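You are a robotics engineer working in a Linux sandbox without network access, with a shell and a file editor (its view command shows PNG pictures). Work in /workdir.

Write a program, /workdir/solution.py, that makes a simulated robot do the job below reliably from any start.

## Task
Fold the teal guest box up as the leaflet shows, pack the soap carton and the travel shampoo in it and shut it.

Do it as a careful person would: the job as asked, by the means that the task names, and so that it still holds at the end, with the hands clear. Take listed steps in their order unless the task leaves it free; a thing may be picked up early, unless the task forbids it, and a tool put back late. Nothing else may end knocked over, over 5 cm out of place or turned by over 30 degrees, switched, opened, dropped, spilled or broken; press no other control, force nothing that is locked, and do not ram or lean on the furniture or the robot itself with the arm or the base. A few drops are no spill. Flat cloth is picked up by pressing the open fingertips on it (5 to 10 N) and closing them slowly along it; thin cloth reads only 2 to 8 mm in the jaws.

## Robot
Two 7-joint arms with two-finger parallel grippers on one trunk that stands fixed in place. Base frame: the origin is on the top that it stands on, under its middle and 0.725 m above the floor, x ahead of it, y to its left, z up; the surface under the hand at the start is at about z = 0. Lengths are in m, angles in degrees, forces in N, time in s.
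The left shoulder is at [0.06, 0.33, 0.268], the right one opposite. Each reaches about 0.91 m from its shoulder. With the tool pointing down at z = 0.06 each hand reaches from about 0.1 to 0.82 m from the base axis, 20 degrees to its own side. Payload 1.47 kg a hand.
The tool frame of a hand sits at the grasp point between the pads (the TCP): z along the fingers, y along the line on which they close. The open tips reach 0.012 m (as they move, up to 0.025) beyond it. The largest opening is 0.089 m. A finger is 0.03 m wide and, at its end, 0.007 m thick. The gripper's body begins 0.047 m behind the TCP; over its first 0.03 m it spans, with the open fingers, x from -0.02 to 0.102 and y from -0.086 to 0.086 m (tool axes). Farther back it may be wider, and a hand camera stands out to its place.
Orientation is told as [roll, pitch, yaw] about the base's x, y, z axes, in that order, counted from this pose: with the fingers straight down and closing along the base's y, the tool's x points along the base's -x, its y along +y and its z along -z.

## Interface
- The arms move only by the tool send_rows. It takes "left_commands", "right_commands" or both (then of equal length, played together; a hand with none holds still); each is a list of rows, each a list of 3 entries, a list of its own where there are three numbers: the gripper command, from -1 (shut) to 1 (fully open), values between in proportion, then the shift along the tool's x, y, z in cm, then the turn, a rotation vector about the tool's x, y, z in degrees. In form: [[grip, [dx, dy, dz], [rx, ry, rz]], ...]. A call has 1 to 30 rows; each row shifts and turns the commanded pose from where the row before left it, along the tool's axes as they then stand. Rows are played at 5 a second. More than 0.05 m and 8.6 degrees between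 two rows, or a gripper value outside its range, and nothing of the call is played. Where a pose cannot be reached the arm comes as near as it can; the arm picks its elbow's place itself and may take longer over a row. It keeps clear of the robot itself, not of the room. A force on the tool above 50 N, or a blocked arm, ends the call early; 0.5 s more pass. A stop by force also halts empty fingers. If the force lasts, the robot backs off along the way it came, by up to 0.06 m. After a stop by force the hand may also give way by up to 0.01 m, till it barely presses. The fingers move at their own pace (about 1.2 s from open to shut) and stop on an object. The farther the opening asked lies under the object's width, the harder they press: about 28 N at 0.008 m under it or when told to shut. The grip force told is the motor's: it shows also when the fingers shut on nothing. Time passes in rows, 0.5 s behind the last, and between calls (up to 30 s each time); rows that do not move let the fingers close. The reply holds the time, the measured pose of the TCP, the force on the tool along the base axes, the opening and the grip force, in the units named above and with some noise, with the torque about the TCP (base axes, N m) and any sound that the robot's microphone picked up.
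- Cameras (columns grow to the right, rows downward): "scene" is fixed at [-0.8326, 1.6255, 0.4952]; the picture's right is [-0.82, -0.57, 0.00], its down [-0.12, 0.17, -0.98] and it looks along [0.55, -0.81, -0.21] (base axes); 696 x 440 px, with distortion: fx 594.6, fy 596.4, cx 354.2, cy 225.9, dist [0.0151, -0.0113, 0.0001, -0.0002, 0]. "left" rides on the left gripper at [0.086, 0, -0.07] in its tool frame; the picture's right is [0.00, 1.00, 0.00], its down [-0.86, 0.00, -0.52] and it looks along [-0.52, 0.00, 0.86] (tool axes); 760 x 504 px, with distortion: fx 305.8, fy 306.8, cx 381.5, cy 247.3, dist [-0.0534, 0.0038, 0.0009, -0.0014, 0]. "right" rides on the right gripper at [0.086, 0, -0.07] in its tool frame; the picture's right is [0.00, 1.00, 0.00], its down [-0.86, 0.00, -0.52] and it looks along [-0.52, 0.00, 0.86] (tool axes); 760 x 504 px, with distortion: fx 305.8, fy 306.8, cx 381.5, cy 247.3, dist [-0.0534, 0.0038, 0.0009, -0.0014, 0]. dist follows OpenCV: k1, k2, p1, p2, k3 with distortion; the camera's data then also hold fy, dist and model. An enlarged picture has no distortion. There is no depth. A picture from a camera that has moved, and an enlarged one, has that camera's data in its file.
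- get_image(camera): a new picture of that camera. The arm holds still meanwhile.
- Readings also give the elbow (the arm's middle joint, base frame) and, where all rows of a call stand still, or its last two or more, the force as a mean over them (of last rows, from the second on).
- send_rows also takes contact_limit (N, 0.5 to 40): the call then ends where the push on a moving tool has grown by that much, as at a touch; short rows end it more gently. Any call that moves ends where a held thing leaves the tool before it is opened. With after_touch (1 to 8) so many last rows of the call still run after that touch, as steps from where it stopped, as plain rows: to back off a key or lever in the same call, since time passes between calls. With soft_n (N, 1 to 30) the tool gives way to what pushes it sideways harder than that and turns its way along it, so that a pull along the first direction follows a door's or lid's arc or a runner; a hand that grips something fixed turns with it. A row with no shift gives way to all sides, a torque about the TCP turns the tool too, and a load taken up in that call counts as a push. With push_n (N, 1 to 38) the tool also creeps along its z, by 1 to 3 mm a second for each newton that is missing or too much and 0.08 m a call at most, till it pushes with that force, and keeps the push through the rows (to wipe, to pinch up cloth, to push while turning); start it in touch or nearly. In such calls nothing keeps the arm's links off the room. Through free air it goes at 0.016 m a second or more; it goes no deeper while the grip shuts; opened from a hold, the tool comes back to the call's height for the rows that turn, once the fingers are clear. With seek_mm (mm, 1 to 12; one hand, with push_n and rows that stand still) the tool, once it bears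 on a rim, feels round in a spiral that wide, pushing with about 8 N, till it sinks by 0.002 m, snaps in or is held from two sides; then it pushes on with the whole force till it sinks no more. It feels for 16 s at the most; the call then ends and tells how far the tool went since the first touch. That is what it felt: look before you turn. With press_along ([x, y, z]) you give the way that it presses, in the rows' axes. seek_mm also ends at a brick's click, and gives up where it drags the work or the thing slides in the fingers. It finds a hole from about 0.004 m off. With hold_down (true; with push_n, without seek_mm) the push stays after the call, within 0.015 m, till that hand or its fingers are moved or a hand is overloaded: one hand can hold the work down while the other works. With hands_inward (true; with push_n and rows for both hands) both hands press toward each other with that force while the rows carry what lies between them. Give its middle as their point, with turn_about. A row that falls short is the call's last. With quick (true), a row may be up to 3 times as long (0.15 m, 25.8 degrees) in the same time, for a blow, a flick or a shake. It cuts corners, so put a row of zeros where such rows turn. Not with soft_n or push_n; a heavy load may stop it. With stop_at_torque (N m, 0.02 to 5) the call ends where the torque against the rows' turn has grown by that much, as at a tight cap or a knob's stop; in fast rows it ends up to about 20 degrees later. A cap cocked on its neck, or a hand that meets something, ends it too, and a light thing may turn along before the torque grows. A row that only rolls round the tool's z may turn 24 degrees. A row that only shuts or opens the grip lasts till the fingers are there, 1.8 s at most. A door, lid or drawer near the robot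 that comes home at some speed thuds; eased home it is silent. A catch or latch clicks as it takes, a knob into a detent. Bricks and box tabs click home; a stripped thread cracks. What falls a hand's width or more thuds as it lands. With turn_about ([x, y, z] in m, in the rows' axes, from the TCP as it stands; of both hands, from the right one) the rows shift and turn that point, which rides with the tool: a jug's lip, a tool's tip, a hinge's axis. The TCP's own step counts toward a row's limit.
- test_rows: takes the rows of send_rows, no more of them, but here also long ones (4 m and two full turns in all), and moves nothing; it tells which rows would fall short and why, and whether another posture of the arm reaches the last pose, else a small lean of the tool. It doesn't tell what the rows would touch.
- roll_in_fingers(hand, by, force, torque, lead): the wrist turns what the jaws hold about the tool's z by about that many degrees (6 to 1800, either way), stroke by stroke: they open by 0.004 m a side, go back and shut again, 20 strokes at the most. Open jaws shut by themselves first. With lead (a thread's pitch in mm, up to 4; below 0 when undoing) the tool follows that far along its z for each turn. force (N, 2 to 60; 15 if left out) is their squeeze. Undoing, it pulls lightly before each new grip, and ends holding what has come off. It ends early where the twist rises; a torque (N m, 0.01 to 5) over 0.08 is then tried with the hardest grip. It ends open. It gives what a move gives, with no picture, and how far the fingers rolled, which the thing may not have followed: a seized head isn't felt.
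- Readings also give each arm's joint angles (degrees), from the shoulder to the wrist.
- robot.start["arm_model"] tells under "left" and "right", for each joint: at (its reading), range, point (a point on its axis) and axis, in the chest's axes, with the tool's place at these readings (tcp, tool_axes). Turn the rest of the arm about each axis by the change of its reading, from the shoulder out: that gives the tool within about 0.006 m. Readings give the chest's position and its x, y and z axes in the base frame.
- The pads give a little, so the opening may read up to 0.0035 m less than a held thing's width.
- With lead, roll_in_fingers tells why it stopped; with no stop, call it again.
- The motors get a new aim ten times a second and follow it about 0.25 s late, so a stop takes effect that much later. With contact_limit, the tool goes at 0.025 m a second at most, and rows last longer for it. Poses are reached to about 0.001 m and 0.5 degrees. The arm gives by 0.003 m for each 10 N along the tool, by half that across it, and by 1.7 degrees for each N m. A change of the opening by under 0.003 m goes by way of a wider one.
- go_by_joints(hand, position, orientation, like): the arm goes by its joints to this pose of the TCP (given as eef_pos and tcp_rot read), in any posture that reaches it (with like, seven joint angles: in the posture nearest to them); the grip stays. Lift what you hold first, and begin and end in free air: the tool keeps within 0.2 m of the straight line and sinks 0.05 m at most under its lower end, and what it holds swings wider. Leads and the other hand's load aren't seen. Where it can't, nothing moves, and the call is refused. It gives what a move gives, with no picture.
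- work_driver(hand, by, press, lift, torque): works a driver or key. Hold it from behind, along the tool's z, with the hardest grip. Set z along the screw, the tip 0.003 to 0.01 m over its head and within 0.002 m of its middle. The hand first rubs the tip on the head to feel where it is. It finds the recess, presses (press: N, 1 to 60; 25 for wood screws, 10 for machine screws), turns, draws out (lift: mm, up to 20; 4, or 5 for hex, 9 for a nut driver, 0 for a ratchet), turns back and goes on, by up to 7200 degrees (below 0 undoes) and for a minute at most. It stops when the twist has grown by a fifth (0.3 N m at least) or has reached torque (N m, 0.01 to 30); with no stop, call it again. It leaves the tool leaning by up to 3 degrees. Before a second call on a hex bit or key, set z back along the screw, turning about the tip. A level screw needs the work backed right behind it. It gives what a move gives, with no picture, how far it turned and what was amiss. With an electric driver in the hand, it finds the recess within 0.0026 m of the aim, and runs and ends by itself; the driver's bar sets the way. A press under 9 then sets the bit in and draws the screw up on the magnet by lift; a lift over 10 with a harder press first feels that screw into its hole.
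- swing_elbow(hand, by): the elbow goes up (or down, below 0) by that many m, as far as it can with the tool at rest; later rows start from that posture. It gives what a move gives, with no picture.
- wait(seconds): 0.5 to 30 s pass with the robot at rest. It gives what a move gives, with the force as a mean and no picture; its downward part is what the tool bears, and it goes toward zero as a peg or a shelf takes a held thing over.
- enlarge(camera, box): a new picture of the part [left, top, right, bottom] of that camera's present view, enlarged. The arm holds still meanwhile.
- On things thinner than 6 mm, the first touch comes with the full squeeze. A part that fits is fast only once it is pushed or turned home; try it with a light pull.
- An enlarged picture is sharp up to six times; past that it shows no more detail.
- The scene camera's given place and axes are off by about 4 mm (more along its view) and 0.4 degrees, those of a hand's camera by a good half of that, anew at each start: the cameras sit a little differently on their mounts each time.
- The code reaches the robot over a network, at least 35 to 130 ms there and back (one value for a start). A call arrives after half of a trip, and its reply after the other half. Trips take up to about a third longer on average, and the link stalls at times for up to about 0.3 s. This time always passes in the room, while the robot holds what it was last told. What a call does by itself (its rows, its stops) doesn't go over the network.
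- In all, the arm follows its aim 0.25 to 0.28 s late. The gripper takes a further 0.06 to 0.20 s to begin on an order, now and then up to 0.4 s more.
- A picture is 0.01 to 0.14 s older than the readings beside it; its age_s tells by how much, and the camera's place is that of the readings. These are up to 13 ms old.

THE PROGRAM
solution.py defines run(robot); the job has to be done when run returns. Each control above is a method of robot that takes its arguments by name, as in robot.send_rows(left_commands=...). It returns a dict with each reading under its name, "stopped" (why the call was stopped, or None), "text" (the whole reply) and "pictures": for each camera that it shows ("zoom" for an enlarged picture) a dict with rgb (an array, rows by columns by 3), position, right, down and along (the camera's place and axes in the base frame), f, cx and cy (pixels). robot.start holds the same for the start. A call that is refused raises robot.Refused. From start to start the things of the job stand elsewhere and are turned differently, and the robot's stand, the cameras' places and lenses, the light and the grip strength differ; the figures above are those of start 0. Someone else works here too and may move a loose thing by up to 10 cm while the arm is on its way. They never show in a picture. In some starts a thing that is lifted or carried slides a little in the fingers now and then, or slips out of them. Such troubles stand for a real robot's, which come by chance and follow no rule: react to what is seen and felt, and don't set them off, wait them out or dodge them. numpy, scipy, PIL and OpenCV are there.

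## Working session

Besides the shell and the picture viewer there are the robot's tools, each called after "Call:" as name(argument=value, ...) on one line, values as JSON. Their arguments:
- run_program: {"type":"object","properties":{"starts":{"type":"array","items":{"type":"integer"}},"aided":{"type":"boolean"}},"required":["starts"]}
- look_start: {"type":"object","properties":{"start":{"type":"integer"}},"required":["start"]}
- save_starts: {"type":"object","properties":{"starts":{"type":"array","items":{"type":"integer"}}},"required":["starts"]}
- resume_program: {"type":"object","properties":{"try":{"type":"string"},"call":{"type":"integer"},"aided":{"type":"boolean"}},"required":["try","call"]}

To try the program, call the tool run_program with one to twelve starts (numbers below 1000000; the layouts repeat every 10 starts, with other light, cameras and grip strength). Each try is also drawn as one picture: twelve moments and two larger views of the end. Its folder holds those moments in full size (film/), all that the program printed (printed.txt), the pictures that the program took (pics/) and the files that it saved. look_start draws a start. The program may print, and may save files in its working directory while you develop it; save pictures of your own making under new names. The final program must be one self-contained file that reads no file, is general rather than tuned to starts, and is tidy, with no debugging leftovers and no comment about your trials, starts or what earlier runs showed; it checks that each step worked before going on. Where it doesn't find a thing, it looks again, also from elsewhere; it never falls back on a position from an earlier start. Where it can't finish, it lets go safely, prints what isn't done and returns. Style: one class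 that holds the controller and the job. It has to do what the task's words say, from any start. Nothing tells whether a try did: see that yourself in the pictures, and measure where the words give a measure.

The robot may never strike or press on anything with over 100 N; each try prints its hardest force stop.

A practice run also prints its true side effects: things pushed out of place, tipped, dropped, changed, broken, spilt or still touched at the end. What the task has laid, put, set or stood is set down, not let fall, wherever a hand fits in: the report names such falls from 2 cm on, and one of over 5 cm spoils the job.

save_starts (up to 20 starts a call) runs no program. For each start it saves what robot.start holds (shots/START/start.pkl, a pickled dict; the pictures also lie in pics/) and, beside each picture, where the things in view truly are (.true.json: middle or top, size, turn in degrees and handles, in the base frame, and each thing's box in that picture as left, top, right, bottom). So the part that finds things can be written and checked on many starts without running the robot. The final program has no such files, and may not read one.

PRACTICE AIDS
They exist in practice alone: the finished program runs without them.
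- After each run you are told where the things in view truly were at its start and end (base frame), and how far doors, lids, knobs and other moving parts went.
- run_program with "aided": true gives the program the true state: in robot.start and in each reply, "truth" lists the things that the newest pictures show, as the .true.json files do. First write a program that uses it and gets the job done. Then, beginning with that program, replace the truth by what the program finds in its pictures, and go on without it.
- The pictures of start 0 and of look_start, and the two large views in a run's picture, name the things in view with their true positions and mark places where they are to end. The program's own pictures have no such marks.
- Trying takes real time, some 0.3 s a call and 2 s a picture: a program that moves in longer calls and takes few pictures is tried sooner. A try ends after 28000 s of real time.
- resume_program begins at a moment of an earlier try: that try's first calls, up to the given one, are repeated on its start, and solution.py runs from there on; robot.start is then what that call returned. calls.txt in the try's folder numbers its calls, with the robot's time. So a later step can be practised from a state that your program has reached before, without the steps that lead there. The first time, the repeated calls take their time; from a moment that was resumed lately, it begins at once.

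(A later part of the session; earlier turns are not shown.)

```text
truly, at the start (base frame, m): teal guest box middle [0.128, -0.163, 0.001], turned -92.0 degrees; soap carton middle [0.096, 0.171, 0.012], turned 100.0 degrees; teal guest box inside top [0.132, -0.163, 0.002], turned -92.0 degrees; travel shampoo middle [0.166, -0.51, 0.011], turned -158.0 degrees; leaflet middle [0.517, -0.159, 0.133], turned -93.0 degrees; teal guest box left lid wing middle [0.307, -0.066, 0.001], turned to 0.0 degrees (shut 90.0, open 0.0); teal guest box tuck flap middle [0.385, -0.173, 0.001], turned to -0.0 degrees (shut 90.0, open 0.0); teal guest box lid middle [0.301, -0.17, 0.001], turned to -0.0 degrees (shut 90.0, open 0.0); teal guest box left back ear middle [0.218, -0.052, 0.001], turned to 0.0 degrees (shut 90.0, open 0.0); teal guest box back wall middle [0.215, -0.167, 0.001], turned to -0.0 degrees (shut 90.0, open 0.0); teal guest box right lid wing middle [0.299, -0.274, 0.001], turned to 0.0 degrees (shut 90.0, open 0.0); teal guest box left wall top middle [0.134, -0.012, 0.001], turned to 0.0 degrees (shut 90.0, open 0.0); teal guest box left outer wall middle [0.132, -0.043, 0.001], turned to -0.0 degrees (shut 90.0, open 0.0); teal guest box left inner wall middle [0.135, 0.019, 0.001], turned to 0.0 degrees (shut 90.0, open 0.0); teal guest box right back ear middle [0.209, -0.281, 0.001], turned to 0.0 degrees (shut 90.0, open 0.0)
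truly, at the end (base frame, m): teal guest box middle [0.27, -0.116, 0.001], turned 4.0 degrees; teal guest box lid middle [0.27, -0.112, 0.057], turned to 94.6 degrees (shut 90.0, open 0.0); teal guest box back wall middle [0.266, -0.056, 0.03], turned to 87.4 degrees (shut 90.0, open 0.0); teal guest box right wall top middle [0.359, -0.11, 0.059], turned to 87.0 degrees (shut 90.0, open 0.0); teal guest box front wall middle [0.274, -0.175, 0.03], turned to 87.7 degrees (shut 90.0, open 0.0); teal guest box tuck flap middle [0.274, -0.17, 0.029], turned to 84.5 degrees (shut 90.0, open 0.0); teal guest box right back ear middle [0.356, -0.076, 0.03], turned to 89.5 degrees (shut 90.0, open 0.0); teal guest box right lid wing middle [0.352, -0.108, 0.035], turned to 90.6 degrees (shut 90.0, open 0.0); teal guest box right inner wall middle [0.356, -0.11, 0.031], turned to 92.3 degrees (shut 90.0, open 0.0); teal guest box left wall top middle [0.181, -0.122, 0.059], turned to 87.7 degrees (shut 90.0, open 0.0); teal guest box right outer wall middle [0.361, -0.11, 0.03], turned to 89.5 degrees (shut 90.0, open 0.0); teal guest box left lid wing middle [0.188, -0.119, 0.035], turned to 90.3 degrees (shut 90.0, open 0.0); teal guest box left inner wall middle [0.184, -0.121, 0.031], turned to 91.6 degrees (shut 90.0, open 0.0); teal guest box left outer wall middle [0.179, -0.122, 0.03], turned to 89.5 degrees (shut 90.0, open 0.0); leaflet middle [0.517, -0.159, 0.133], turned -93.0 degrees
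truly, parts that move: teal guest box left lid wing turns from 90 (shut) to 0 (open) degrees: 0 at the start, 0 to 172 on the way, 90.3 at the end; teal guest box tuck flap turns from 90 (shut) to 0 (open) degrees: -0 at the start, -1.3 to 106.3 on the way, 84.5 at the end; teal guest box lid turns from 90 (shut) to 0 (open) degrees: -0 at the start, -48.8 to 94.6 on the way, 94.6 at the end; teal guest box left back ear turns from 90 (shut) to 0 (open) degrees: 0 at the start, 0 to 161.2 on the way, 89.5 at the end; teal guest box back wall turns from 90 (shut) to 0 (open) degrees: -0 at the start, -0.7 to 88.5 on the way, 87.4 at the end; teal guest box right lid wing turns from 90 (shut) to 0 (open) degrees: 0 at the start, 0 to 172 on the way, 90.6 at the end; teal guest box left wall top turns from 90 (shut) to 0 (open) degrees: 0 at the start, -3.6 to 94.2 on the way, 87.7 at the end; teal guest box left outer wall turns from 90 (shut) to 0 (open) degrees: -0 at the start, -0 to 90.5 on the way, 89.5 at the end
Looking again: the right arm did not get where it was sent.
Looking again: the fingers did not take the shampoo squarely.
The box is folded, packed and shut.

start 2074: the program ran to its end; ended at 241 s after 308 calls; force stops 0; side effects: none; picture: runs/052_start2074/film.png
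truly, at the start (base frame, m): teal guest box middle [0.18, 0.03, 0.001], turned 27.0 degrees; soap carton middle [0.208, 0.438, 0.012], turned -126.0 degrees; teal guest box inside top [0.178, 0.033, 0.002], turned 27.0 degrees; teal guest box right front ear middle [0.32, 0.004, 0.001], turned to -0.0 degrees (shut 90.0, open 0.0); teal guest box right inner wall middle [0.342, 0.111, 0.001], turned to 0.0 degrees (shut 90.0, open 0.0); teal guest box right wall top middle [0.315, 0.098, 0.001], turned to 0.0 degrees (shut 90.0, open 0.0); teal guest box right outer wall middle [0.287, 0.084, 0.001], turned to -0.0 degrees (shut 90.0, open 0.0); leaflet middle [0.454, 0.299, 0.133], turned -80.0 degrees; teal guest box front wall middle [0.219, -0.048, 0.001], turned to 0.0 degrees (shut 90.0, open 0.0); teal guest box right back ear middle [0.243, 0.158, 0.001], turned to 0.0 degrees (shut 90.0, open 0.0)
truly, at the end (base frame, m): teal guest box middle [0.18, 0.03, 0.001], turned 27.0 degrees; soap carton middle [0.208, 0.438, 0.012], turned -126.0 degrees; teal guest box inside top [0.178, 0.033, 0.002], turned 27.0 degrees; travel shampoo middle [0.014, -0.176, 0.011], turned 170.0 degrees; teal guest box right wall top middle [0.315, 0.098, 0.001], turned to 0.0 degrees (shut 90.0, open 0.0); teal guest box right back ear middle [0.243, 0.158, 0.001], turned to 0.0 degrees (shut 90.0, open 0.0); teal guest box right outer wall middle [0.287, 0.084, 0.001], turned to -0.0 degrees (shut 90.0, open 0.0); teal guest box right inner wall middle [0.342, 0.111, 0.001], turned to 0.0 degrees (shut 90.0, open 0.0); teal guest box front wall middle [0.219, -0.048, 0.001], turned to 0.0 degrees (shut 90.0, open 0.0); teal guest box right lid wing middle [0.194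, 0.234, 0.001], turned to 0.0 degrees (shut 90.0, open 0.0); teal guest box right front ear middle [0.32, 0.004, 0.001], turned to -0.0 degrees (shut 90.0, open 0.0); leaflet middle [0.454, 0.299, 0.133], turned -80.0 degrees; teal guest box back wall middle [0.14, 0.108, 0.001], turned to -0.0 degrees (shut 90.0, open 0.0); teal guest box left front ear middle [0.116, -0.098, 0.001], turned to -0.0 degrees (shut 90.0, open 0.0); teal guest box lid middle [0.102, 0.185, 0.001], turned to -0.0 degrees (shut 90.0, open 0.0); teal guest box left outer wall middle [0.073, -0.024, 0.001], turned to -0.0 degrees (shut 90.0, open 0.0)
truly, parts that move: teal guest box right front ear turns from 90 (shut) to 0 (open) degrees: -0 at the start, -0 to -0 on the way, -0 at the end; teal guest box right inner wall turns from 90 (shut) to 0 (open) degrees: 0 at the start, 0 to 0 on the way, 0 at the end; teal guest box right wall top turns from 90 (shut) to 0 (open) degrees: 0 at the start, 0 to 0 on the way, 0 at the end; teal guest box right outer wall turns from 90 (shut) to 0 (open) degrees: -0 at the start, -0 to -0 on the way, -0 at the end; teal guest box front wall turns from 90 (shut) to 0 (open) degrees: 0 at the start, 0 to 0 on the way, 0 at the end; teal guest box right back ear turns from 90 (shut) to 0 (open) degrees: 0 at the start, 0 to 0 on the way, 0 at the end; teal guest box left front ear turns from 90 (shut) to 0 (open) degrees: -0 at the start, -0 to -0 on the way, -0 at the end; teal guest box left outer wall turns from 90 (shut) to 0 (open) degrees: -0 at the start, -0 to -0 on the way, -0 at the end
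Looking again: the fingers did not take the shampoo squarely.
Looking again: the right arm finds no way.
Looking again: the right hand does not reach the shampoo.
Looking again: the right arm finds no way.
Looking again: the right hand does not reach the shampoo.
Looking again: the right arm finds no way.
Looking again: the right hand does not reach the shampoo.
Stopped: the shampoo could not be put aside. Not done: clear the work place; crease the front wall; crease the front ears; crease the back ears and the side walls; set up and lock the walls; pack the soap and the shampoo; crease the lid's flaps; shut the lid.

start 2085: the program ran to its end; ended at 787 s after 444 calls; force stops 0; side effects: none; picture: runs/052_start2085/film.png
truly, at the start (base frame, m): teal guest box middle [0.153, -0.119, 0.001], turned -97.0 degrees; soap carton middle [0.199, -0.556, 0.012], turned -81.0 degrees; teal guest box inside top [0.157, -0.12, 0.002], turned -97.0 degrees; travel shampoo middle [0.109, 0.173, 0.011], turned 95.0 degrees; teal guest box left lid wing middle [0.341, -0.039, 0.001], turned to 0.0 degrees (shut 90.0, open 0.0); teal guest box tuck flap middle [0.408, -0.153, 0.001], turned to -0.0 degrees (shut 90.0, open 0.0); teal guest box lid middle [0.325, -0.142, 0.001], turned to -0.0 degrees (shut 90.0, open 0.0); teal guest box left back ear middle [0.253, -0.017, 0.001], turned to 0.0 degrees (shut 90.0, open 0.0); teal guest box back wall middle [0.24, -0.131, 0.001], turned to -0.0 degrees (shut 90.0, open 0.0); teal guest box right lid wing middle [0.314, -0.245, 0.001], turned to 0.0 degrees (shut 90.0, open 0.0); teal guest box left wall top middle [0.172, 0.031, 0.001], turned to 0.0 degrees (shut 90.0, open 0.0); teal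 guest box left outer wall middle [0.168, 0.0, 0.001], turned to -0.0 degrees (shut 90.0, open 0.0); teal guest box left inner wall middle [0.176, 0.061, 0.001], turned to 0.0 degrees (shut 90.0, open 0.0); teal guest box right back ear middle [0.223, -0.244, 0.001], turned to 0.0 degrees (shut 90.0, open 0.0); teal guest box left front ear middle [0.082, 0.005, 0.001], turned to -0.0 degrees (shut 90.0, open 0.0)
truly, at the end (base frame, m): teal guest box middle [0.271, -0.116, 0.001], turned 4.0 degrees; teal guest box lid middle [0.271, -0.11, 0.057], turned to 96.2 degrees (shut 90.0, open 0.0); teal guest box back wall middle [0.267, -0.055, 0.03], turned to 85.9 degrees (shut 90.0, open 0.0); teal guest box right wall top middle [0.359, -0.11, 0.059], turned to 89.8 degrees (shut 90.0, open 0.0); teal guest box front wall middle [0.275, -0.175, 0.03], turned to 87.3 degrees (shut 90.0, open 0.0); teal guest box tuck flap middle [0.274, -0.17, 0.029], turned to 82.8 degrees (shut 90.0, open 0.0); teal guest box right back ear middle [0.357, -0.075, 0.03], turned to 89.5 degrees (shut 90.0, open 0.0); teal guest box right lid wing middle [0.353, -0.106, 0.035], turned to 91.0 degrees (shut 90.0, open 0.0); teal guest box left wall top middle [0.182, -0.121, 0.059], turned to 88.9 degrees (shut 90.0, open 0.0); teal guest box right inner wall middle [0.357, -0.11, 0.031], turned to 89.5 degrees (shut 90.0, open 0.0); teal guest box right outer wall middle [0.362, -0.11, 0.03], turned to 89.5 degrees (shut 90.0, open 0.0); teal guest box left inner wall middle [0.185, -0.121, 0.031], turned to 90.3 degrees (shut 90.0, open 0.0); teal guest box left outer wall middle [0.18, -0.122, 0.03], turned to 89.5 degrees (shut 90.0, open 0.0)
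truly, parts that move: teal guest box left lid wing turns from 90 (shut) to 0 (open) degrees: 0 at the start, 0 to 172 on the way, 90.5 at the end; teal guest box tuck flap turns from 90 (shut) to 0 (open) degrees: -0 at the start, -1.3 to 104.3 on the way, 82.8 at the end; teal guest box lid turns from 90 (shut) to 0 (open) degrees: -0 at the start, -49.3 to 96.2 on the way, 96.2 at the end; teal guest box left back ear turns from 90 (shut) to 0 (open) degrees: 0 at the start, 0 to 159.8 on the way, 89.5 at the end; teal guest box back wall turns from 90 (shut) to 0 (open) degrees: -0 at the start, -0.6 to 89.6 on the way, 85.9 at the end; teal guest box right lid wing turns from 90 (shut) to 0 (open) degrees: 0 at the start, 0 to 172 on the way, 91 at the end; teal guest box left wall top turns from 90 (shut) to 0 (open) degrees: 0 at the start, -3.5 to 100.1 on the way, 88.9 at the end; teal guest box left outer wall turns from 90 (shut) to 0 (open) degrees: -0 at the start, -0 to 91.4 on the way, 89.5 at the end
Looking again: the fingers did not take the shampoo squarely.
The box is folded, packed and shut.

start 2096: the program ran to its end; ended at 721 s after 418 calls; force stops 0; side effects: none; picture: runs/052_start2096/film.png
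truly, at the start (base frame, m): teal guest box middle [0.191, -0.068, 0.001], turned 137.0 degrees; teal guest box inside top [0.188, -0.071, 0.002], turned 137.0 degrees; travel shampoo middle [0.064, -0.527, 0.011], turned 125.0 degrees; leaflet middle [0.515, -0.14, 0.133], turned -94.0 degrees; teal guest box left front ear middle [0.333, -0.082, 0.001], turned to -0.0 degrees (shut 90.0, open 0.0); teal guest box left inner wall middle [0.325, -0.192, 0.001], turned to 0.0 degrees (shut 90.0, open 0.0); teal guest box left wall top middle [0.302, -0.171, 0.001], turned to 0.0 degrees (shut 90.0, open 0.0); teal guest box left outer wall middle [0.279, -0.15, 0.001], turned to -0.0 degrees (shut 90.0, open 0.0); teal guest box front wall middle [0.25, -0.004, 0.001], turned to 0.0 degrees (shut 90.0, open 0.0); teal guest box left back ear middle [0.216, -0.209, 0.001], turned to 0.0 degrees (shut 90.0, open 0.0); teal guest box back wall middle [0.131, -0.133, 0.001], turned to -0.0 degrees (shut 90.0, open 0.0); teal guest box right front ear middle [0.165, 0.072, 0.001], turned to -0.0 degrees (shut 90.0, open 0.0)
truly, at the end (base frame, m): teal guest box middle [0.269, -0.116, 0.001], turned 4.0 degrees; teal guest box lid middle [0.268, -0.109, 0.057], turned to 97.6 degrees (shut 90.0, open 0.0); teal guest box back wall middle [0.264, -0.054, 0.03], turned to 84.4 degrees (shut 90.0, open 0.0); teal guest box right wall top middle [0.357, -0.109, 0.059], turned to 88.8 degrees (shut 90.0, open 0.0); teal guest box front wall middle [0.273, -0.175, 0.03], turned to 87.6 degrees (shut 90.0, open 0.0); teal guest box right back ear middle [0.355, -0.074, 0.031], turned to 89.5 degrees (shut 90.0, open 0.0); teal guest box tuck flap middle [0.272, -0.169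, 0.029], turned to 81.3 degrees (shut 90.0, open 0.0); teal guest box right lid wing middle [0.35, -0.104, 0.035], turned to 90.4 degrees (shut 90.0, open 0.0); teal guest box right inner wall middle [0.354, -0.109, 0.031], turned to 90.5 degrees (shut 90.0, open 0.0); teal guest box right outer wall middle [0.36, -0.109, 0.03], turned to 89.5 degrees (shut 90.0, open 0.0); teal guest box left wall top middle [0.18, -0.122, 0.059], turned to 89.4 degrees (shut 90.0, open 0.0); teal guest box left lid wing middle [0.186, -0.116, 0.035], turned to 90.6 degrees (shut 90.0, open 0.0); teal guest box left inner wall middle [0.183, -0.122, 0.031], turned to 89.9 degrees (shut 90.0, open 0.0); teal guest box left outer wall middle [0.178, -0.122, 0.03], turned to 89.5 degrees (shut 90.0, open 0.0); leaflet middle [0.515, -0.14, 0.133], turned -94.0 degrees
truly, parts that move: teal guest box left front ear turns from 90 (shut) to 0 (open) degrees: -0 at the start, -73.1 to 168 on the way, 89.5 at the end; teal guest box left inner wall turns from 90 (shut) to 0 (open) degrees: 0 at the start, 0 to 106.1 on the way, 89.9 at the end; teal guest box left wall top turns from 90 (shut) to 0 (open) degrees: 0 at the start, -3.7 to 99.1 on the way, 89.4 at the end; teal guest box left outer wall turns from 90 (shut) to 0 (open) degrees: -0 at the start, -0.1 to 90.5 on the way, 89.5 at the end; teal guest box front wall turns from 90 (shut) to 0 (open) degrees: 0 at the start, 0 to 163.4 on the way, 87.6 at the end; teal guest box left back ear turns from 90 (shut) to 0 (open) degrees: 0 at the start, 0 to 162.2 on the way, 89.5 at the end; teal guest box back wall turns from 90 (shut) to 0 (open) degrees: -0 at the start, -0.1 to 88.8 on the way, 84.4 at the end; teal guest box right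 front ear turns from 90 (shut) to 0 (open) degrees: -0 at the start, -72.7 to 169.1 on the way, 89.5 at the end
Looking again: the shampoo has slipped from the fingers.
The box is folded, packed and shut.

start 2107: the program ran to its end; ended at 679 s after 383 calls; force stops 0; side effects: none; picture: runs/052_start2107/film.png
truly, at the start (base frame, m): teal guest box middle [0.161, -0.031, 0.001], turned 97.0 degrees; soap carton middle [0.205, -0.251, 0.014], turned 101.0 degrees; travel shampoo middle [0.242, 0.413, 0.011], turned 156.0 degrees; teal guest box left front ear middle [0.26, -0.134, 0.001], turned to -0.0 degrees (shut 90.0, open 0.0); teal guest box right front ear middle [0.233, 0.093, 0.001], turned to -0.0 degrees (shut 90.0, open 0.0); teal guest box front wall middle [0.248, -0.021, 0.001], turned to 0.0 degrees (shut 90.0, open 0.0); teal guest box left outer wall middle [0.175, -0.15, 0.001], turned to 0.0 degrees (shut 90.0, open 0.0); teal guest box left wall top middle [0.178, -0.181, 0.001], turned to -0.0 degrees (shut 90.0, open 0.0); teal guest box left inner wall middle [0.182, -0.212, 0.001], turned to -0.0 degrees (shut 90.0, open 0.0); teal guest box right inner wall middle [0.14, 0.15, 0.001], turned to -0.0 degrees (shut 90.0, open 0.0); teal guest box right outer wall middle [0.147, 0.088, 0.001], turned to -0.0 degrees (shut 90.0, open 0.0); teal guest box left back ear middle [0.089, -0.154, 0.001], turned to -0.0 degrees (shut 90.0, open 0.0)
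truly, at the end (base frame, m): teal guest box middle [0.27, 0.116, 0.001], turned 177.0 degrees; teal guest box lid middle [0.27, 0.113, 0.057], turned to 94.0 degrees (shut 90.0, open 0.0); teal guest box back wall middle [0.267, 0.057, 0.03], turned to 88.0 degrees (shut 90.0, open 0.0); teal guest box left wall top middle [0.359, 0.112, 0.059], turned to 87.0 degrees (shut 90.0, open 0.0); teal guest box front wall middle [0.273, 0.176, 0.03], turned to 87.7 degrees (shut 90.0, open 0.0); teal guest box tuck flap middle [0.273, 0.172, 0.029], turned to 85.2 degrees (shut 90.0, open 0.0); teal guest box left back ear middle [0.357, 0.078, 0.029], turned to 89.5 degrees (shut 90.0, open 0.0); teal guest box left lid wing middle [0.352, 0.11, 0.035], turned to 90.2 degrees (shut 90.0, open 0.0); teal guest box left inner wall middle [0.356, 0.112, 0.031], turned to 92.3 degrees (shut 90.0, open 0.0); teal guest box right wall top middle [0.181, 0.121, 0.059], turned to 87.7 degrees (shut 90.0, open 0.0); teal guest box left outer wall middle [0.361, 0.112, 0.03], turned to 89.5 degrees (shut 90.0, open 0.0); teal guest box right inner wall middle [0.184, 0.121, 0.031], turned to 91.6 degrees (shut 90.0, open 0.0); teal guest box right outer wall middle [0.179, 0.121, 0.03], turned to 89.5 degrees (shut 90.0, open 0.0)
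truly, parts that move: teal guest box left front ear turns from 90 (shut) to 0 (open) degrees: -0 at the start, -71.9 to 169.7 on the way, 89.5 at the end; teal guest box right front ear turns from 90 (shut) to 0 (open) degrees: -0 at the start, -71.9 to 167.5 on the way, 89.5 at the end; teal guest box front wall turns from 90 (shut) to 0 (open) degrees: 0 at the start, 0 to 162 on the way, 87.7 at the end; teal guest box left outer wall turns from 90 (shut) to 0 (open) degrees: 0 at the start, 0 to 92.1 on the way, 89.5 at the end; teal guest box left wall top turns from 90 (shut) to 0 (open) degrees: -0 at the start, -3.4 to 94.9 on the way, 87 at the end; teal guest box left inner wall turns from 90 (shut) to 0 (open) degrees: -0 at the start, -0 to 104.7 on the way, 92.3 at the end; teal guest box right inner wall turns from 90 (shut) to 0 (open) degrees: -0 at the start, -0 to 106.4 on the way, 91.6 at the end; teal guest box right outer wall turns from 90 (shut) to 0 (open) degrees: -0 at the start, -0.1 to 90.9 on the way, 89.5 at the end
The box is folded, packed and shut.

start 2118: the program ran to its end; ended at 801 s after 475 calls; force stops 0; side effects: none; picture: runs/052_start2118/film.png
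truly, at the start (base frame, m): teal guest box middle [0.112, -0.145, 0.001], turned -95.0 degrees; soap carton middle [0.235, 0.243, 0.012], turned -8.0 degrees; teal guest box inside top [0.116, -0.146, 0.002], turned -95.0 degrees; travel shampoo middle [0.197, -0.367, 0.011], turned 52.0 degrees; leaflet middle [0.514, -0.021, 0.133], turned -83.0 degrees; teal guest box tuck flap middle [0.368, -0.169, 0.001], turned to -0.0 degrees (shut 90.0, open 0.0); teal guest box left lid wing middle [0.296, -0.057, 0.001], turned to 0.0 degrees (shut 90.0, open 0.0); teal guest box lid middle [0.285, -0.161, 0.001], turned to -0.0 degrees (shut 90.0, open 0.0); teal guest box left back ear middle [0.208, -0.039, 0.001], turned to 0.0 degrees (shut 90.0, open 0.0); teal guest box back wall middle [0.199, -0.153, 0.001], turned to -0.0 degrees (shut 90.0, open 0.0); teal guest box right lid wing middle [0.277, -0.265, 0.001], turned to 0.0 degrees (shut 90.0, open 0.0); teal guest box left outer wall middle [0.123, -0.026, 0.001], turned to -0.0 degrees (shut 90.0, open 0.0); teal guest box left wall top middle [0.125, 0.006, 0.001], turned to 0.0 degrees (shut 90.0, open 0.0); teal guest box left inner wall middle [0.128, 0.036, 0.001], turned to 0.0 degrees (shut 90.0, open 0.0); teal guest box right back ear middle [0.187, -0.267, 0.001], turned to 0.0 degrees (shut 90.0, open 0.0)
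truly, at the end (base frame, m): teal guest box middle [0.271, -0.115, 0.001], turned 4.0 degrees; teal guest box lid middle [0.271, -0.111, 0.057], turned to 94.7 degrees (shut 90.0, open 0.0); teal guest box back wall middle [0.267, -0.055, 0.03], turned to 87.3 degrees (shut 90.0, open 0.0); teal guest box right wall top middle [0.36, -0.108, 0.059], turned to 89.5 degrees (shut 90.0, open 0.0); teal guest box front wall middle [0.276, -0.174, 0.03], turned to 87.5 degrees (shut 90.0, open 0.0); teal guest box tuck flap middle [0.275, -0.17, 0.029], turned to 84.5 degrees (shut 90.0, open 0.0); teal guest box right back ear middle [0.357, -0.074, 0.03], turned to 89.5 degrees (shut 90.0, open 0.0); teal guest box right lid wing middle [0.353, -0.106, 0.035], turned to 90.5 degrees (shut 90.0, open 0.0); teal guest box right inner wall middle [0.357, -0.108, 0.031], turned to 89.8 degrees (shut 90.0, open 0.0); teal guest box right outer wall middle [0.362, -0.108, 0.03], turned to 89.5 degrees (shut 90.0, open 0.0); teal guest box left wall top middle [0.183, -0.122, 0.059], turned to 90.1 degrees (shut 90.0, open 0.0); teal guest box left lid wing middle [0.189, -0.119, 0.035], turned to 89.9 degrees (shut 90.0, open 0.0); teal guest box left inner wall middle [0.186, -0.121, 0.031], turned to 89.2 degrees (shut 90.0, open 0.0); teal guest box left outer wall middle [0.18, -0.122, 0.03], turned to 89.5 degrees (shut 90.0, open 0.0); leaflet middle [0.514, -0.021, 0.133], turned -83.0 degrees
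truly, parts that move: teal guest box tuck flap turns from 90 (shut) to 0 (open) degrees: -0 at the start, -1.3 to 107.2 on the way, 84.5 at the end; teal guest box left lid wing turns from 90 (shut) to 0 (open) degrees: 0 at the start, 0 to 172 on the way, 89.9 at the end; teal guest box lid turns from 90 (shut) to 0 (open) degrees: -0 at the start, -48.8 to 94.7 on the way, 94.7 at the end; teal guest box left back ear turns from 90 (shut) to 0 (open) degrees: 0 at the start, 0 to 164.5 on the way, 89.5 at the end; teal guest box back wall turns from 90 (shut) to 0 (open) degrees: -0 at the start, -0.1 to 89 on the way, 87.3 at the end; teal guest box right lid wing turns from 90 (shut) to 0 (open) degrees: 0 at the start, 0 to 172 on the way, 90.5 at the end; teal guest box left outer wall turns from 90 (shut) to 0 (open) degrees: -0 at the start, -0 to 91.7 on the way, 89.5 at the end; teal guest box left wall top turns from 90 (shut) to 0 (open) degrees: 0 at the start, -3.5 to 99.4 on the way, 90.1 at the end
Looking again: the fingers did not take the soap squarely.
The box is folded, packed and shut.

start 2129: the program ran to its end; ended at 781 s after 431 calls; force stops 1, the hardest at 53 N; side effects: none; picture: runs/052_start2129/film.png
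truly, at the start (base frame, m): teal guest box middle [0.213, 0.253, 0.001], turned 62.0 degrees; soap carton middle [0.031, -0.117, 0.012], turned -87.0 degrees; teal guest box inside top [0.21, 0.255, 0.002], turned 62.0 degrees; travel shampoo middle [0.007, 0.611, 0.011], turned 127.0 degrees; teal guest box left front ear middle [0.235, 0.112, 0.001], turned to -0.0 degrees (shut 90.0, open 0.0); teal guest box front wall middle [0.29, 0.212, 0.001], turned to 0.0 degrees (shut 90.0, open 0.0); teal guest box right lid wing middle [0.108, 0.428, 0.001], turned to 0.0 degrees (shut 90.0, open 0.0); teal guest box right back ear middle [0.192, 0.395, 0.001], turned to 0.0 degrees (shut 90.0, open 0.0); teal guest box right inner wall middle [0.299, 0.414, 0.001], turned to 0.0 degrees (shut 90.0, open 0.0); teal guest box right front ear middle [0.343, 0.313, 0.001], turned to -0.0 degrees (shut 90.0, open 0.0); teal guest box right wall top middle [0.285, 0.387, 0.001], turned to 0.0 degrees (shut 90.0, open 0.0); teal guest box left outer wall middle [0.157, 0.148, 0.001], turned to -0.0 degrees (shut 90.0, open 0.0); teal guest box left wall top middle [0.142, 0.12, 0.001], turned to 0.0 degrees (shut 90.0, open 0.0); teal guest box left inner wall middle [0.127, 0.093, 0.001], turned to 0.0 degrees (shut 90.0, open 0.0); teal guest box right outer wall middle [0.27, 0.359, 0.001], turned to -0.0 degrees (shut 90.0, open 0.0)
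truly, at the end (base frame, m): teal guest box middle [0.269, 0.116, 0.001], turned 175.0 degrees; teal guest box lid middle [0.269, 0.109, 0.057], turned to 97.8 degrees (shut 90.0, open 0.0); teal guest box back wall middle [0.264, 0.055, 0.03], turned to 84.3 degrees (shut 90.0, open 0.0); teal guest box left wall top middle [0.358, 0.109, 0.059], turned to 88.1 degrees (shut 90.0, open 0.0); teal guest box front wall middle [0.274, 0.176, 0.03], turned to 87.4 degrees (shut 90.0, open 0.0); teal guest box left back ear middle [0.355, 0.074, 0.031], turned to 89.5 degrees (shut 90.0, open 0.0); teal guest box tuck flap middle [0.274, 0.17, 0.029], turned to 81.1 degrees (shut 90.0, open 0.0); teal guest box left lid wing middle [0.351, 0.104, 0.035], turned to 90.8 degrees (shut 90.0, open 0.0); teal guest box left inner wall middle [0.355, 0.109, 0.031], turned to 91.2 degrees (shut 90.0, open 0.0); teal guest box left outer wall middle [0.36, 0.109, 0.03], turned to 89.5 degrees (shut 90.0, open 0.0); teal guest box right wall top middle [0.181, 0.124, 0.059], turned to 88.3 degrees (shut 90.0, open 0.0); teal guest box right back ear middle [0.178, 0.088, 0.031], turned to 89.5 degrees (shut 90.0, open 0.0); teal guest box right inner wall middle [0.184, 0.123, 0.031], turned to 91.0 degrees (shut 90.0, open 0.0); teal guest box right outer wall middle [0.179, 0.124, 0.03], turned to 89.5 degrees (shut 90.0, open 0.0)
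truly, parts that move: teal guest box left front ear turns from 90 (shut) to 0 (open) degrees: -0 at the start, -69.9 to 169.6 on the way, 89.5 at the end; teal guest box front wall turns from 90 (shut) to 0 (open) degrees: 0 at the start, 0 to 161 on the way, 87.4 at the end; teal guest box right lid wing turns from 90 (shut) to 0 (open) degrees: 0 at the start, 0 to 172 on the way, 89.8 at the end; teal guest box right back ear turns from 90 (shut) to 0 (open) degrees: 0 at the start, 0 to 159.6 on the way, 89.5 at the end; teal guest box right inner wall turns from 90 (shut) to 0 (open) degrees: 0 at the start, 0 to 105.9 on the way, 91 at the end; teal guest box right front ear turns from 90 (shut) to 0 (open) degrees: -0 at the start, -69.9 to 168.6 on the way, 89.5 at the end; teal guest box right wall top turns from 90 (shut) to 0 (open) degrees: 0 at the start, -3.4 to 95.9 on the way, 88.3 at the end; teal guest box left outer wall turns from 90 (shut) to 0 (open) degrees: -0 at the start, -0 to 90.5 on the way, 89.5 at the end
Looking again: the fingers did not take the shampoo squarely.
The box is folded, packed and shut.

start 2133: the program ran to its end; ended at 810 s after 490 calls; force stops 0; side effects: none; picture: runs/052_start2133/film.png
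truly, at the start (base frame, m): teal guest box middle [0.128, -0.163, 0.001], turned -92.0 degrees; soap carton middle [0.096, 0.171, 0.012], turned 100.0 degrees; teal guest box inside top [0.132, -0.163, 0.002], turned -92.0 degrees; travel shampoo middle [0.166, -0.51, 0.011], turned -158.0 degrees; leaflet middle [0.517, -0.159, 0.133], turned -93.0 degrees; teal guest box left lid wing middle [0.307, -0.066, 0.001], turned to 0.0 degrees (shut 90.0, open 0.0); teal guest box tuck flap middle [0.385, -0.173, 0.001], turned to -0.0 degrees (shut 90.0, open 0.0); teal guest box lid middle [0.301, -0.17, 0.001], turned to -0.0 degrees (shut 90.0, open 0.0); teal guest box left back ear middle [0.218, -0.052, 0.001], turned to 0.0 degrees (shut 90.0, open 0.0); teal guest box back wall middle [0.215, -0.167, 0.001], turned to -0.0 degrees (shut 90.0, open 0.0); teal guest box right lid wing middle [0.299, -0.274, 0.001], turned to 0.0 degrees (shut 90.0, open 0.0); teal guest box left outer wall middle [0.132, -0.043, 0.001], turned to -0.0 degrees (shut 90.0, open 0.0); teal guest box left wall top middle [0.134, -0.012, 0.001], turned to 0.0 degrees (shut 90.0, open 0.0); teal guest box left inner wall middle [0.135, 0.019, 0.001], turned to 0.0 degrees (shut 90.0, open 0.0); teal guest box right back ear middle [0.209, -0.281, 0.001], turned to 0.0 degrees (shut 90.0, open 0.0)
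truly, at the end (base frame, m): teal guest box middle [0.269, -0.114, 0.001], turned 4.0 degrees; teal guest box lid middle [0.268, -0.109, 0.057], turned to 95.6 degrees (shut 90.0, open 0.0); teal guest box back wall middle [0.265, -0.054, 0.03], turned to 86.4 degrees (shut 90.0, open 0.0); teal guest box right wall top middle [0.357, -0.108, 0.059], turned to 87.5 degrees (shut 90.0, open 0.0); teal guest box front wall middle [0.273, -0.174, 0.03], turned to 87.5 degrees (shut 90.0, open 0.0); teal guest box right back ear middle [0.355, -0.074, 0.03], turned to 89.5 degrees (shut 90.0, open 0.0); teal guest box tuck flap middle [0.273, -0.168, 0.029], turned to 83.4 degrees (shut 90.0, open 0.0); teal guest box right lid wing middle [0.351, -0.105, 0.035], turned to 90.7 degrees (shut 90.0, open 0.0); teal guest box right inner wall middle [0.355, -0.108, 0.031], turned to 91.7 degrees (shut 90.0, open 0.0); teal guest box right outer wall middle [0.36, -0.108, 0.03], turned to 89.5 degrees (shut 90.0, open 0.0); teal guest box left wall top middle [0.18, -0.12, 0.059], turned to 87.2 degrees (shut 90.0, open 0.0); teal guest box left lid wing middle [0.187, -0.116, 0.035], turned to 90.7 degrees (shut 90.0, open 0.0); teal guest box left inner wall middle [0.183, -0.12, 0.031], turned to 92.1 degrees (shut 90.0, open 0.0); teal guest box left outer wall middle [0.178, -0.12, 0.03], turned to 89.5 degrees (shut 90.0, open 0.0); leaflet middle [0.517, -0.159, 0.133], turned -93.0 degrees
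truly, parts that move: teal guest box left lid wing turns from 90 (shut) to 0 (open) degrees: 0 at the start, 0 to 172 on the way, 90.7 at the end; teal guest box tuck flap turns from 90 (shut) to 0 (open) degrees: -0 at the start, -2.5 to 106.6 on the way, 83.4 at the end; teal guest box lid turns from 90 (shut) to 0 (open) degrees: -0 at the start, -49.3 to 95.6 on the way, 95.6 at the end; teal guest box left back ear turns from 90 (shut) to 0 (open) degrees: 0 at the start, 0 to 162.4 on the way, 89.5 at the end; teal guest box back wall turns from 90 (shut) to 0 (open) degrees: -0 at the start, -0.2 to 88.8 on the way, 86.4 at the end; teal guest box right lid wing turns from 90 (shut) to 0 (open) degrees: 0 at the start, 0 to 172 on the way, 90.7 at the end; teal guest box left outer wall turns from 90 (shut) to 0 (open) degrees: -0 at the start, -0 to 91.4 on the way, 89.5 at the end; teal guest box left wall top turns from 90 (shut) to 0 (open) degrees: 0 at the start, -3.4 to 95.2 on the way, 87.2 at the end
Looking again: the right arm did not get where it was sent.
Looking again: a finger came down on the shampoo.
The box is folded, packed and shut.

start 2147: the program ran to its end; ended at 673 s after 383 calls; force stops 0; side effects: none; picture: runs/052_start2147/film.png
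truly, at the start (base frame, m): teal guest box middle [0.161, -0.031, 0.001], turned 97.0 degrees; soap carton middle [0.205, -0.251, 0.014], turned 101.0 degrees; teal guest box inside top [0.157, -0.031, 0.002], turned 97.0 degrees; travel shampoo middle [0.242, 0.413, 0.011], turned 156.0 degrees; teal guest box left front ear middle [0.26, -0.134, 0.001], turned to -0.0 degrees (shut 90.0, open 0.0); teal guest box front wall middle [0.248, -0.021, 0.001], turned to 0.0 degrees (shut 90.0, open 0.0); teal guest box left wall top middle [0.178, -0.181, 0.001], turned to -0.0 degrees (shut 90.0, open 0.0); teal guest box left inner wall middle [0.182, -0.212, 0.001], turned to -0.0 degrees (shut 90.0, open 0.0); teal guest box left outer wall middle [0.175, -0.15, 0.001], turned to 0.0 degrees (shut 90.0, open 0.0); teal guest box right front ear middle [0.233, 0.093, 0.001], turned to -0.0 degrees (shut 90.0, open 0.0); teal guest box left back ear middle [0.089, -0.154, 0.001], turned to -0.0 degrees (shut 90.0, open 0.0); teal guest box right outer wall middle [0.147, 0.088, 0.001], turned to -0.0 degrees (shut 90.0, open 0.0); teal guest box back wall middle [0.074, -0.041, 0.001], turned to -0.0 degrees (shut 90.0, open 0.0)
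truly, at the end (base frame, m): teal guest box middle [0.271, 0.114, 0.001], turned 176.0 degrees; teal guest box lid middle [0.271, 0.111, 0.057], turned to 94.2 degrees (shut 90.0, open 0.0); teal guest box back wall middle [0.267, 0.055, 0.03], turned to 87.8 degrees (shut 90.0, open 0.0); teal guest box left wall top middle [0.359, 0.108, 0.059], turned to 88.1 degrees (shut 90.0, open 0.0); teal guest box front wall middle [0.275, 0.173, 0.03], turned to 87.8 degrees (shut 90.0, open 0.0); teal guest box left back ear middle [0.357, 0.074, 0.029], turned to 89.5 degrees (shut 90.0, open 0.0); teal guest box tuck flap middle [0.275, 0.169, 0.029], turned to 85.0 degrees (shut 90.0, open 0.0); teal guest box left lid wing middle [0.353, 0.106, 0.035], turned to 90.0 degrees (shut 90.0, open 0.0); teal guest box right wall top middle [0.182, 0.12, 0.059], turned to 88.7 degrees (shut 90.0, open 0.0); teal guest box left inner wall middle [0.357, 0.108, 0.031], turned to 91.2 degrees (shut 90.0, open 0.0); teal guest box left outer wall middle [0.362, 0.108, 0.03], turned to 89.5 degrees (shut 90.0, open 0.0); teal guest box right inner wall middle [0.185, 0.12, 0.031], turned to 90.6 degrees (shut 90.0, open 0.0); teal guest box right outer wall middle [0.18, 0.12, 0.03], turned to 89.5 degrees (shut 90.0, open 0.0)
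truly, parts that move: teal guest box left front ear turns from 90 (shut) to 0 (open) degrees: -0 at the start, -72.9 to 172 on the way, 89.5 at the end; teal guest box front wall turns from 90 (shut) to 0 (open) degrees: 0 at the start, 0 to 162.6 on the way, 87.8 at the end; teal guest box left wall top turns from 90 (shut) to 0 (open) degrees: -0 at the start, -3.5 to 96.4 on the way, 88.1 at the end; teal guest box left inner wall turns from 90 (shut) to 0 (open) degrees: -0 at the start, -0 to 105 on the way, 91.2 at the end; teal guest box left outer wall turns from 90 (shut) to 0 (open) degrees: 0 at the start, 0 to 90.9 on the way, 89.5 at the end; teal guest box right front ear turns from 90 (shut) to 0 (open) degrees: -0 at the start, -72.9 to 165.9 on the way, 89.5 at the end; teal guest box left back ear turns from 90 (shut) to 0 (open) degrees: -0 at the start, -0 to 162.3 on the way, 89.5 at the end; teal guest box right outer wall turns from 90 (shut) to 0 (open) degrees: -0 at the start, -0 to 90.7 on the way, 89.5 at the end
The box is folded, packed and shut.
```

```bash
cd /workdir; cmp solution.py dev/sol_final_052.txt && echo same; ls runs/052_start2074/pics | grep png | tr '\n' ' '; echo; awk '{printf "%s:%s ", $1, substr($4,1,4)}' runs/052_start2074/calls.txt | cut -c1-1500; sed -n 1034,1100p solution.py
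```

```text
same
000_left.png 000_right.png 000_scene.png 007_right.png 008_left.png 014_left.png 015_right.png 026_right.png 040_left.png 041_right.png 048_left.png 049_right.png 088_left.png 089_right.png 094_left.png 095_right.png 128_right.png 137_left.png 138_right.png 143_left.png 144_right.png 183_left.png 184_right.png 191_left.png 192_right.png 226_right.png 236_left.png 237_right.png 241_left.png 242_right.png 281_left.png 282_right.png 287_left.png 288_right.png 322_right.png 330_left.png 331_right.png 335_left.png 336_right.png 
1:go_b 2:go_b 3:send 4:send 5:get_ 6:get_ 7:go_b 8:send 9:go_b 10:send 11:get_ 12:get_ 13:test 14:test 15:test 16:test 17:test 18:test 19:send 20:go_b 21:send 22:get_ 23:send 24:send 25:send 26:send 27:send 28:send 29:send 30:go_b 31:get_ 32:get_ 33:go_b 34:send 35:go_b 36:send 37:get_ 38:get_ 39:go_b 40:test 41:test 42:test 43:test 44:test 45:test 46:test 47:test 48:test 49:test 50:test 51:test 52:test 53:test 54:test 55:test 56:test 57:test 58:test 59:test 60:test 61:test 62:test 63:test 64:test 65:test 66:send 67:go_b 68:send 69:send 70:get_ 71:get_ 72:send 73:go_b 74:send 75:get_ 76:get_ 77:go_b 78:test 79:test 80:test 81:test 82:test 83:test 84:test 85:test 86:test 87:test 88:test 89:test 90:test 91:test 92:test 93:test 94:test 95:test 96:test 97:test 98:test 99:test 100:test 101:test 102:test 103:test 104:send 105:go_b 106:send 107:get_ 108:send 109:send 110:send 111:send 112:send 113:go_b 114:get_ 115:get_ 116:send 117:go_b 118:send 119:get_ 120:get_ 121:go_b 122:test 123:test 124:test 125:test 126:test 127:test 128:test 129:test 130:test 131:test 132:test 133:test 134:test 135:test 136:test 137:test 138:test 139:test 140:test 141:test 142:test 143:test 144:test 145:test 146:test 147:test 148:test 149:send 150:go_b 151:send 152:send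 153:get_ 154:get_ 155:go_b 156:send 157:go_b 158:go_b 159:send 160:get_ 161:get_ 162:go_b 163:test 164:test 165:test 166:test 167:test 168:test 169:test 170:test 171:test 172:test 173:test 174:test 175:test 176:test 177:test 178:test 179:te

    def look(self, view):
        """Brings the box's place and folds up to date. False if the view speaks against what is expected."""
        expected, in_view = (self.centre, self.axes, self.folds), self.match_edges(view, 4)[3].sum()
        found, looked_for = self.follow_box([view])
        if looked_for < 18:
            self.centre, self.axes, self.folds = expected
            found, looked_for = self.fit_nearby([view])
        if found < max(18, GOOD_FIT * looked_for):
            self.centre, self.axes, self.folds = expected
            return in_view < 40
        self.last_seen = dict(self.folds)
        return True

    def confirm(self, hand):
        if not self.look(self.view(hand)):
            raise Failed("the box does not look as it should")

    def check_box(self, hand):
        """Looks at the box just before touching it, and gives the step up if it has been moved."""
        before = [self.at(u, v) for u in (-150, 150) for v in (-100, 100)]
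        self.confirm(hand)
        after = [self.at(u, v) for u in (-150, 150) for v in (-100, 100)]
        if np.linalg.norm(np.subtract(after, before), axis=1).max() > 0.015:
            raise Failed("the box is not where it was")

    def check_item(self, hand, name):
        before = self.items[name]
        if not self.find_item([self.view(hand)], name):
            raise Failed(f"the {name} is not to be seen where it was")
        now = self.items[name]
        turned = wrap(now.yaw - before.yaw) if name == "shampoo" else wrap(2 * (now.yaw - before.yaw)) / 2
        self.items[name] = now._replace(yaw=before.yaw + turned)
        if np.linalg.norm(now.centre - before.centre) > 0.025 or abs(turned) > 15 or now.size != before.size:
            raise Failed(f"the {name} is not where it was")

    def clear_height(self):
        """A height at which fingertips pass over all of the box."""
        return max(0.1, self.corners()[:, 2].max() + 0.035)

    def overview(self, hand):
        pose = Pose(np.array([0.31, self.centre[1], 0.25]), tool(X), OPEN)
        self.make_room(hand, pose.tip)
        self.travel(hand, pose, 0.25)
        self.confirm(hand)

    def survey(self):
        """Looks from one place after another till all that is lost is found."""
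        views, clear = [], self.clear_height()
        for x, y, z, outward, share in VIEWPOINTS:
            hands = sorted((hand for hand in HANDS if self.room[hand] > y + 0.1),
                           key=lambda hand: SIDE[hand] * self.aim[hand].tip[1])
            for hand in hands:
                pose = Pose(np.array([x, SIDE[hand] * y, max(z, clear)]), tool(turn(Z, SIDE[hand] * outward) @ X), OPEN)
                self.travel(hand, pose, max(self.aim[hand].tip[2], clear))
            views += [self.view(hand) for hand in hands]
            if hands and len(views) > 2:
                self.lost = {name for name in sorted(self.lost)
                             if not (self.find_box(views) if name == "box" else self.find_item(views, name, share))}
                if not self.lost:
                    return
        raise GiveUp(f"the {min(self.lost)} is nowhere to be seen")

    # ------------------------------------------------------------------ creasing the flat blank

    def drag(self, shift):
        """One stroke with open fingertips pressed on the blank, which follows them only part of the way."""
```

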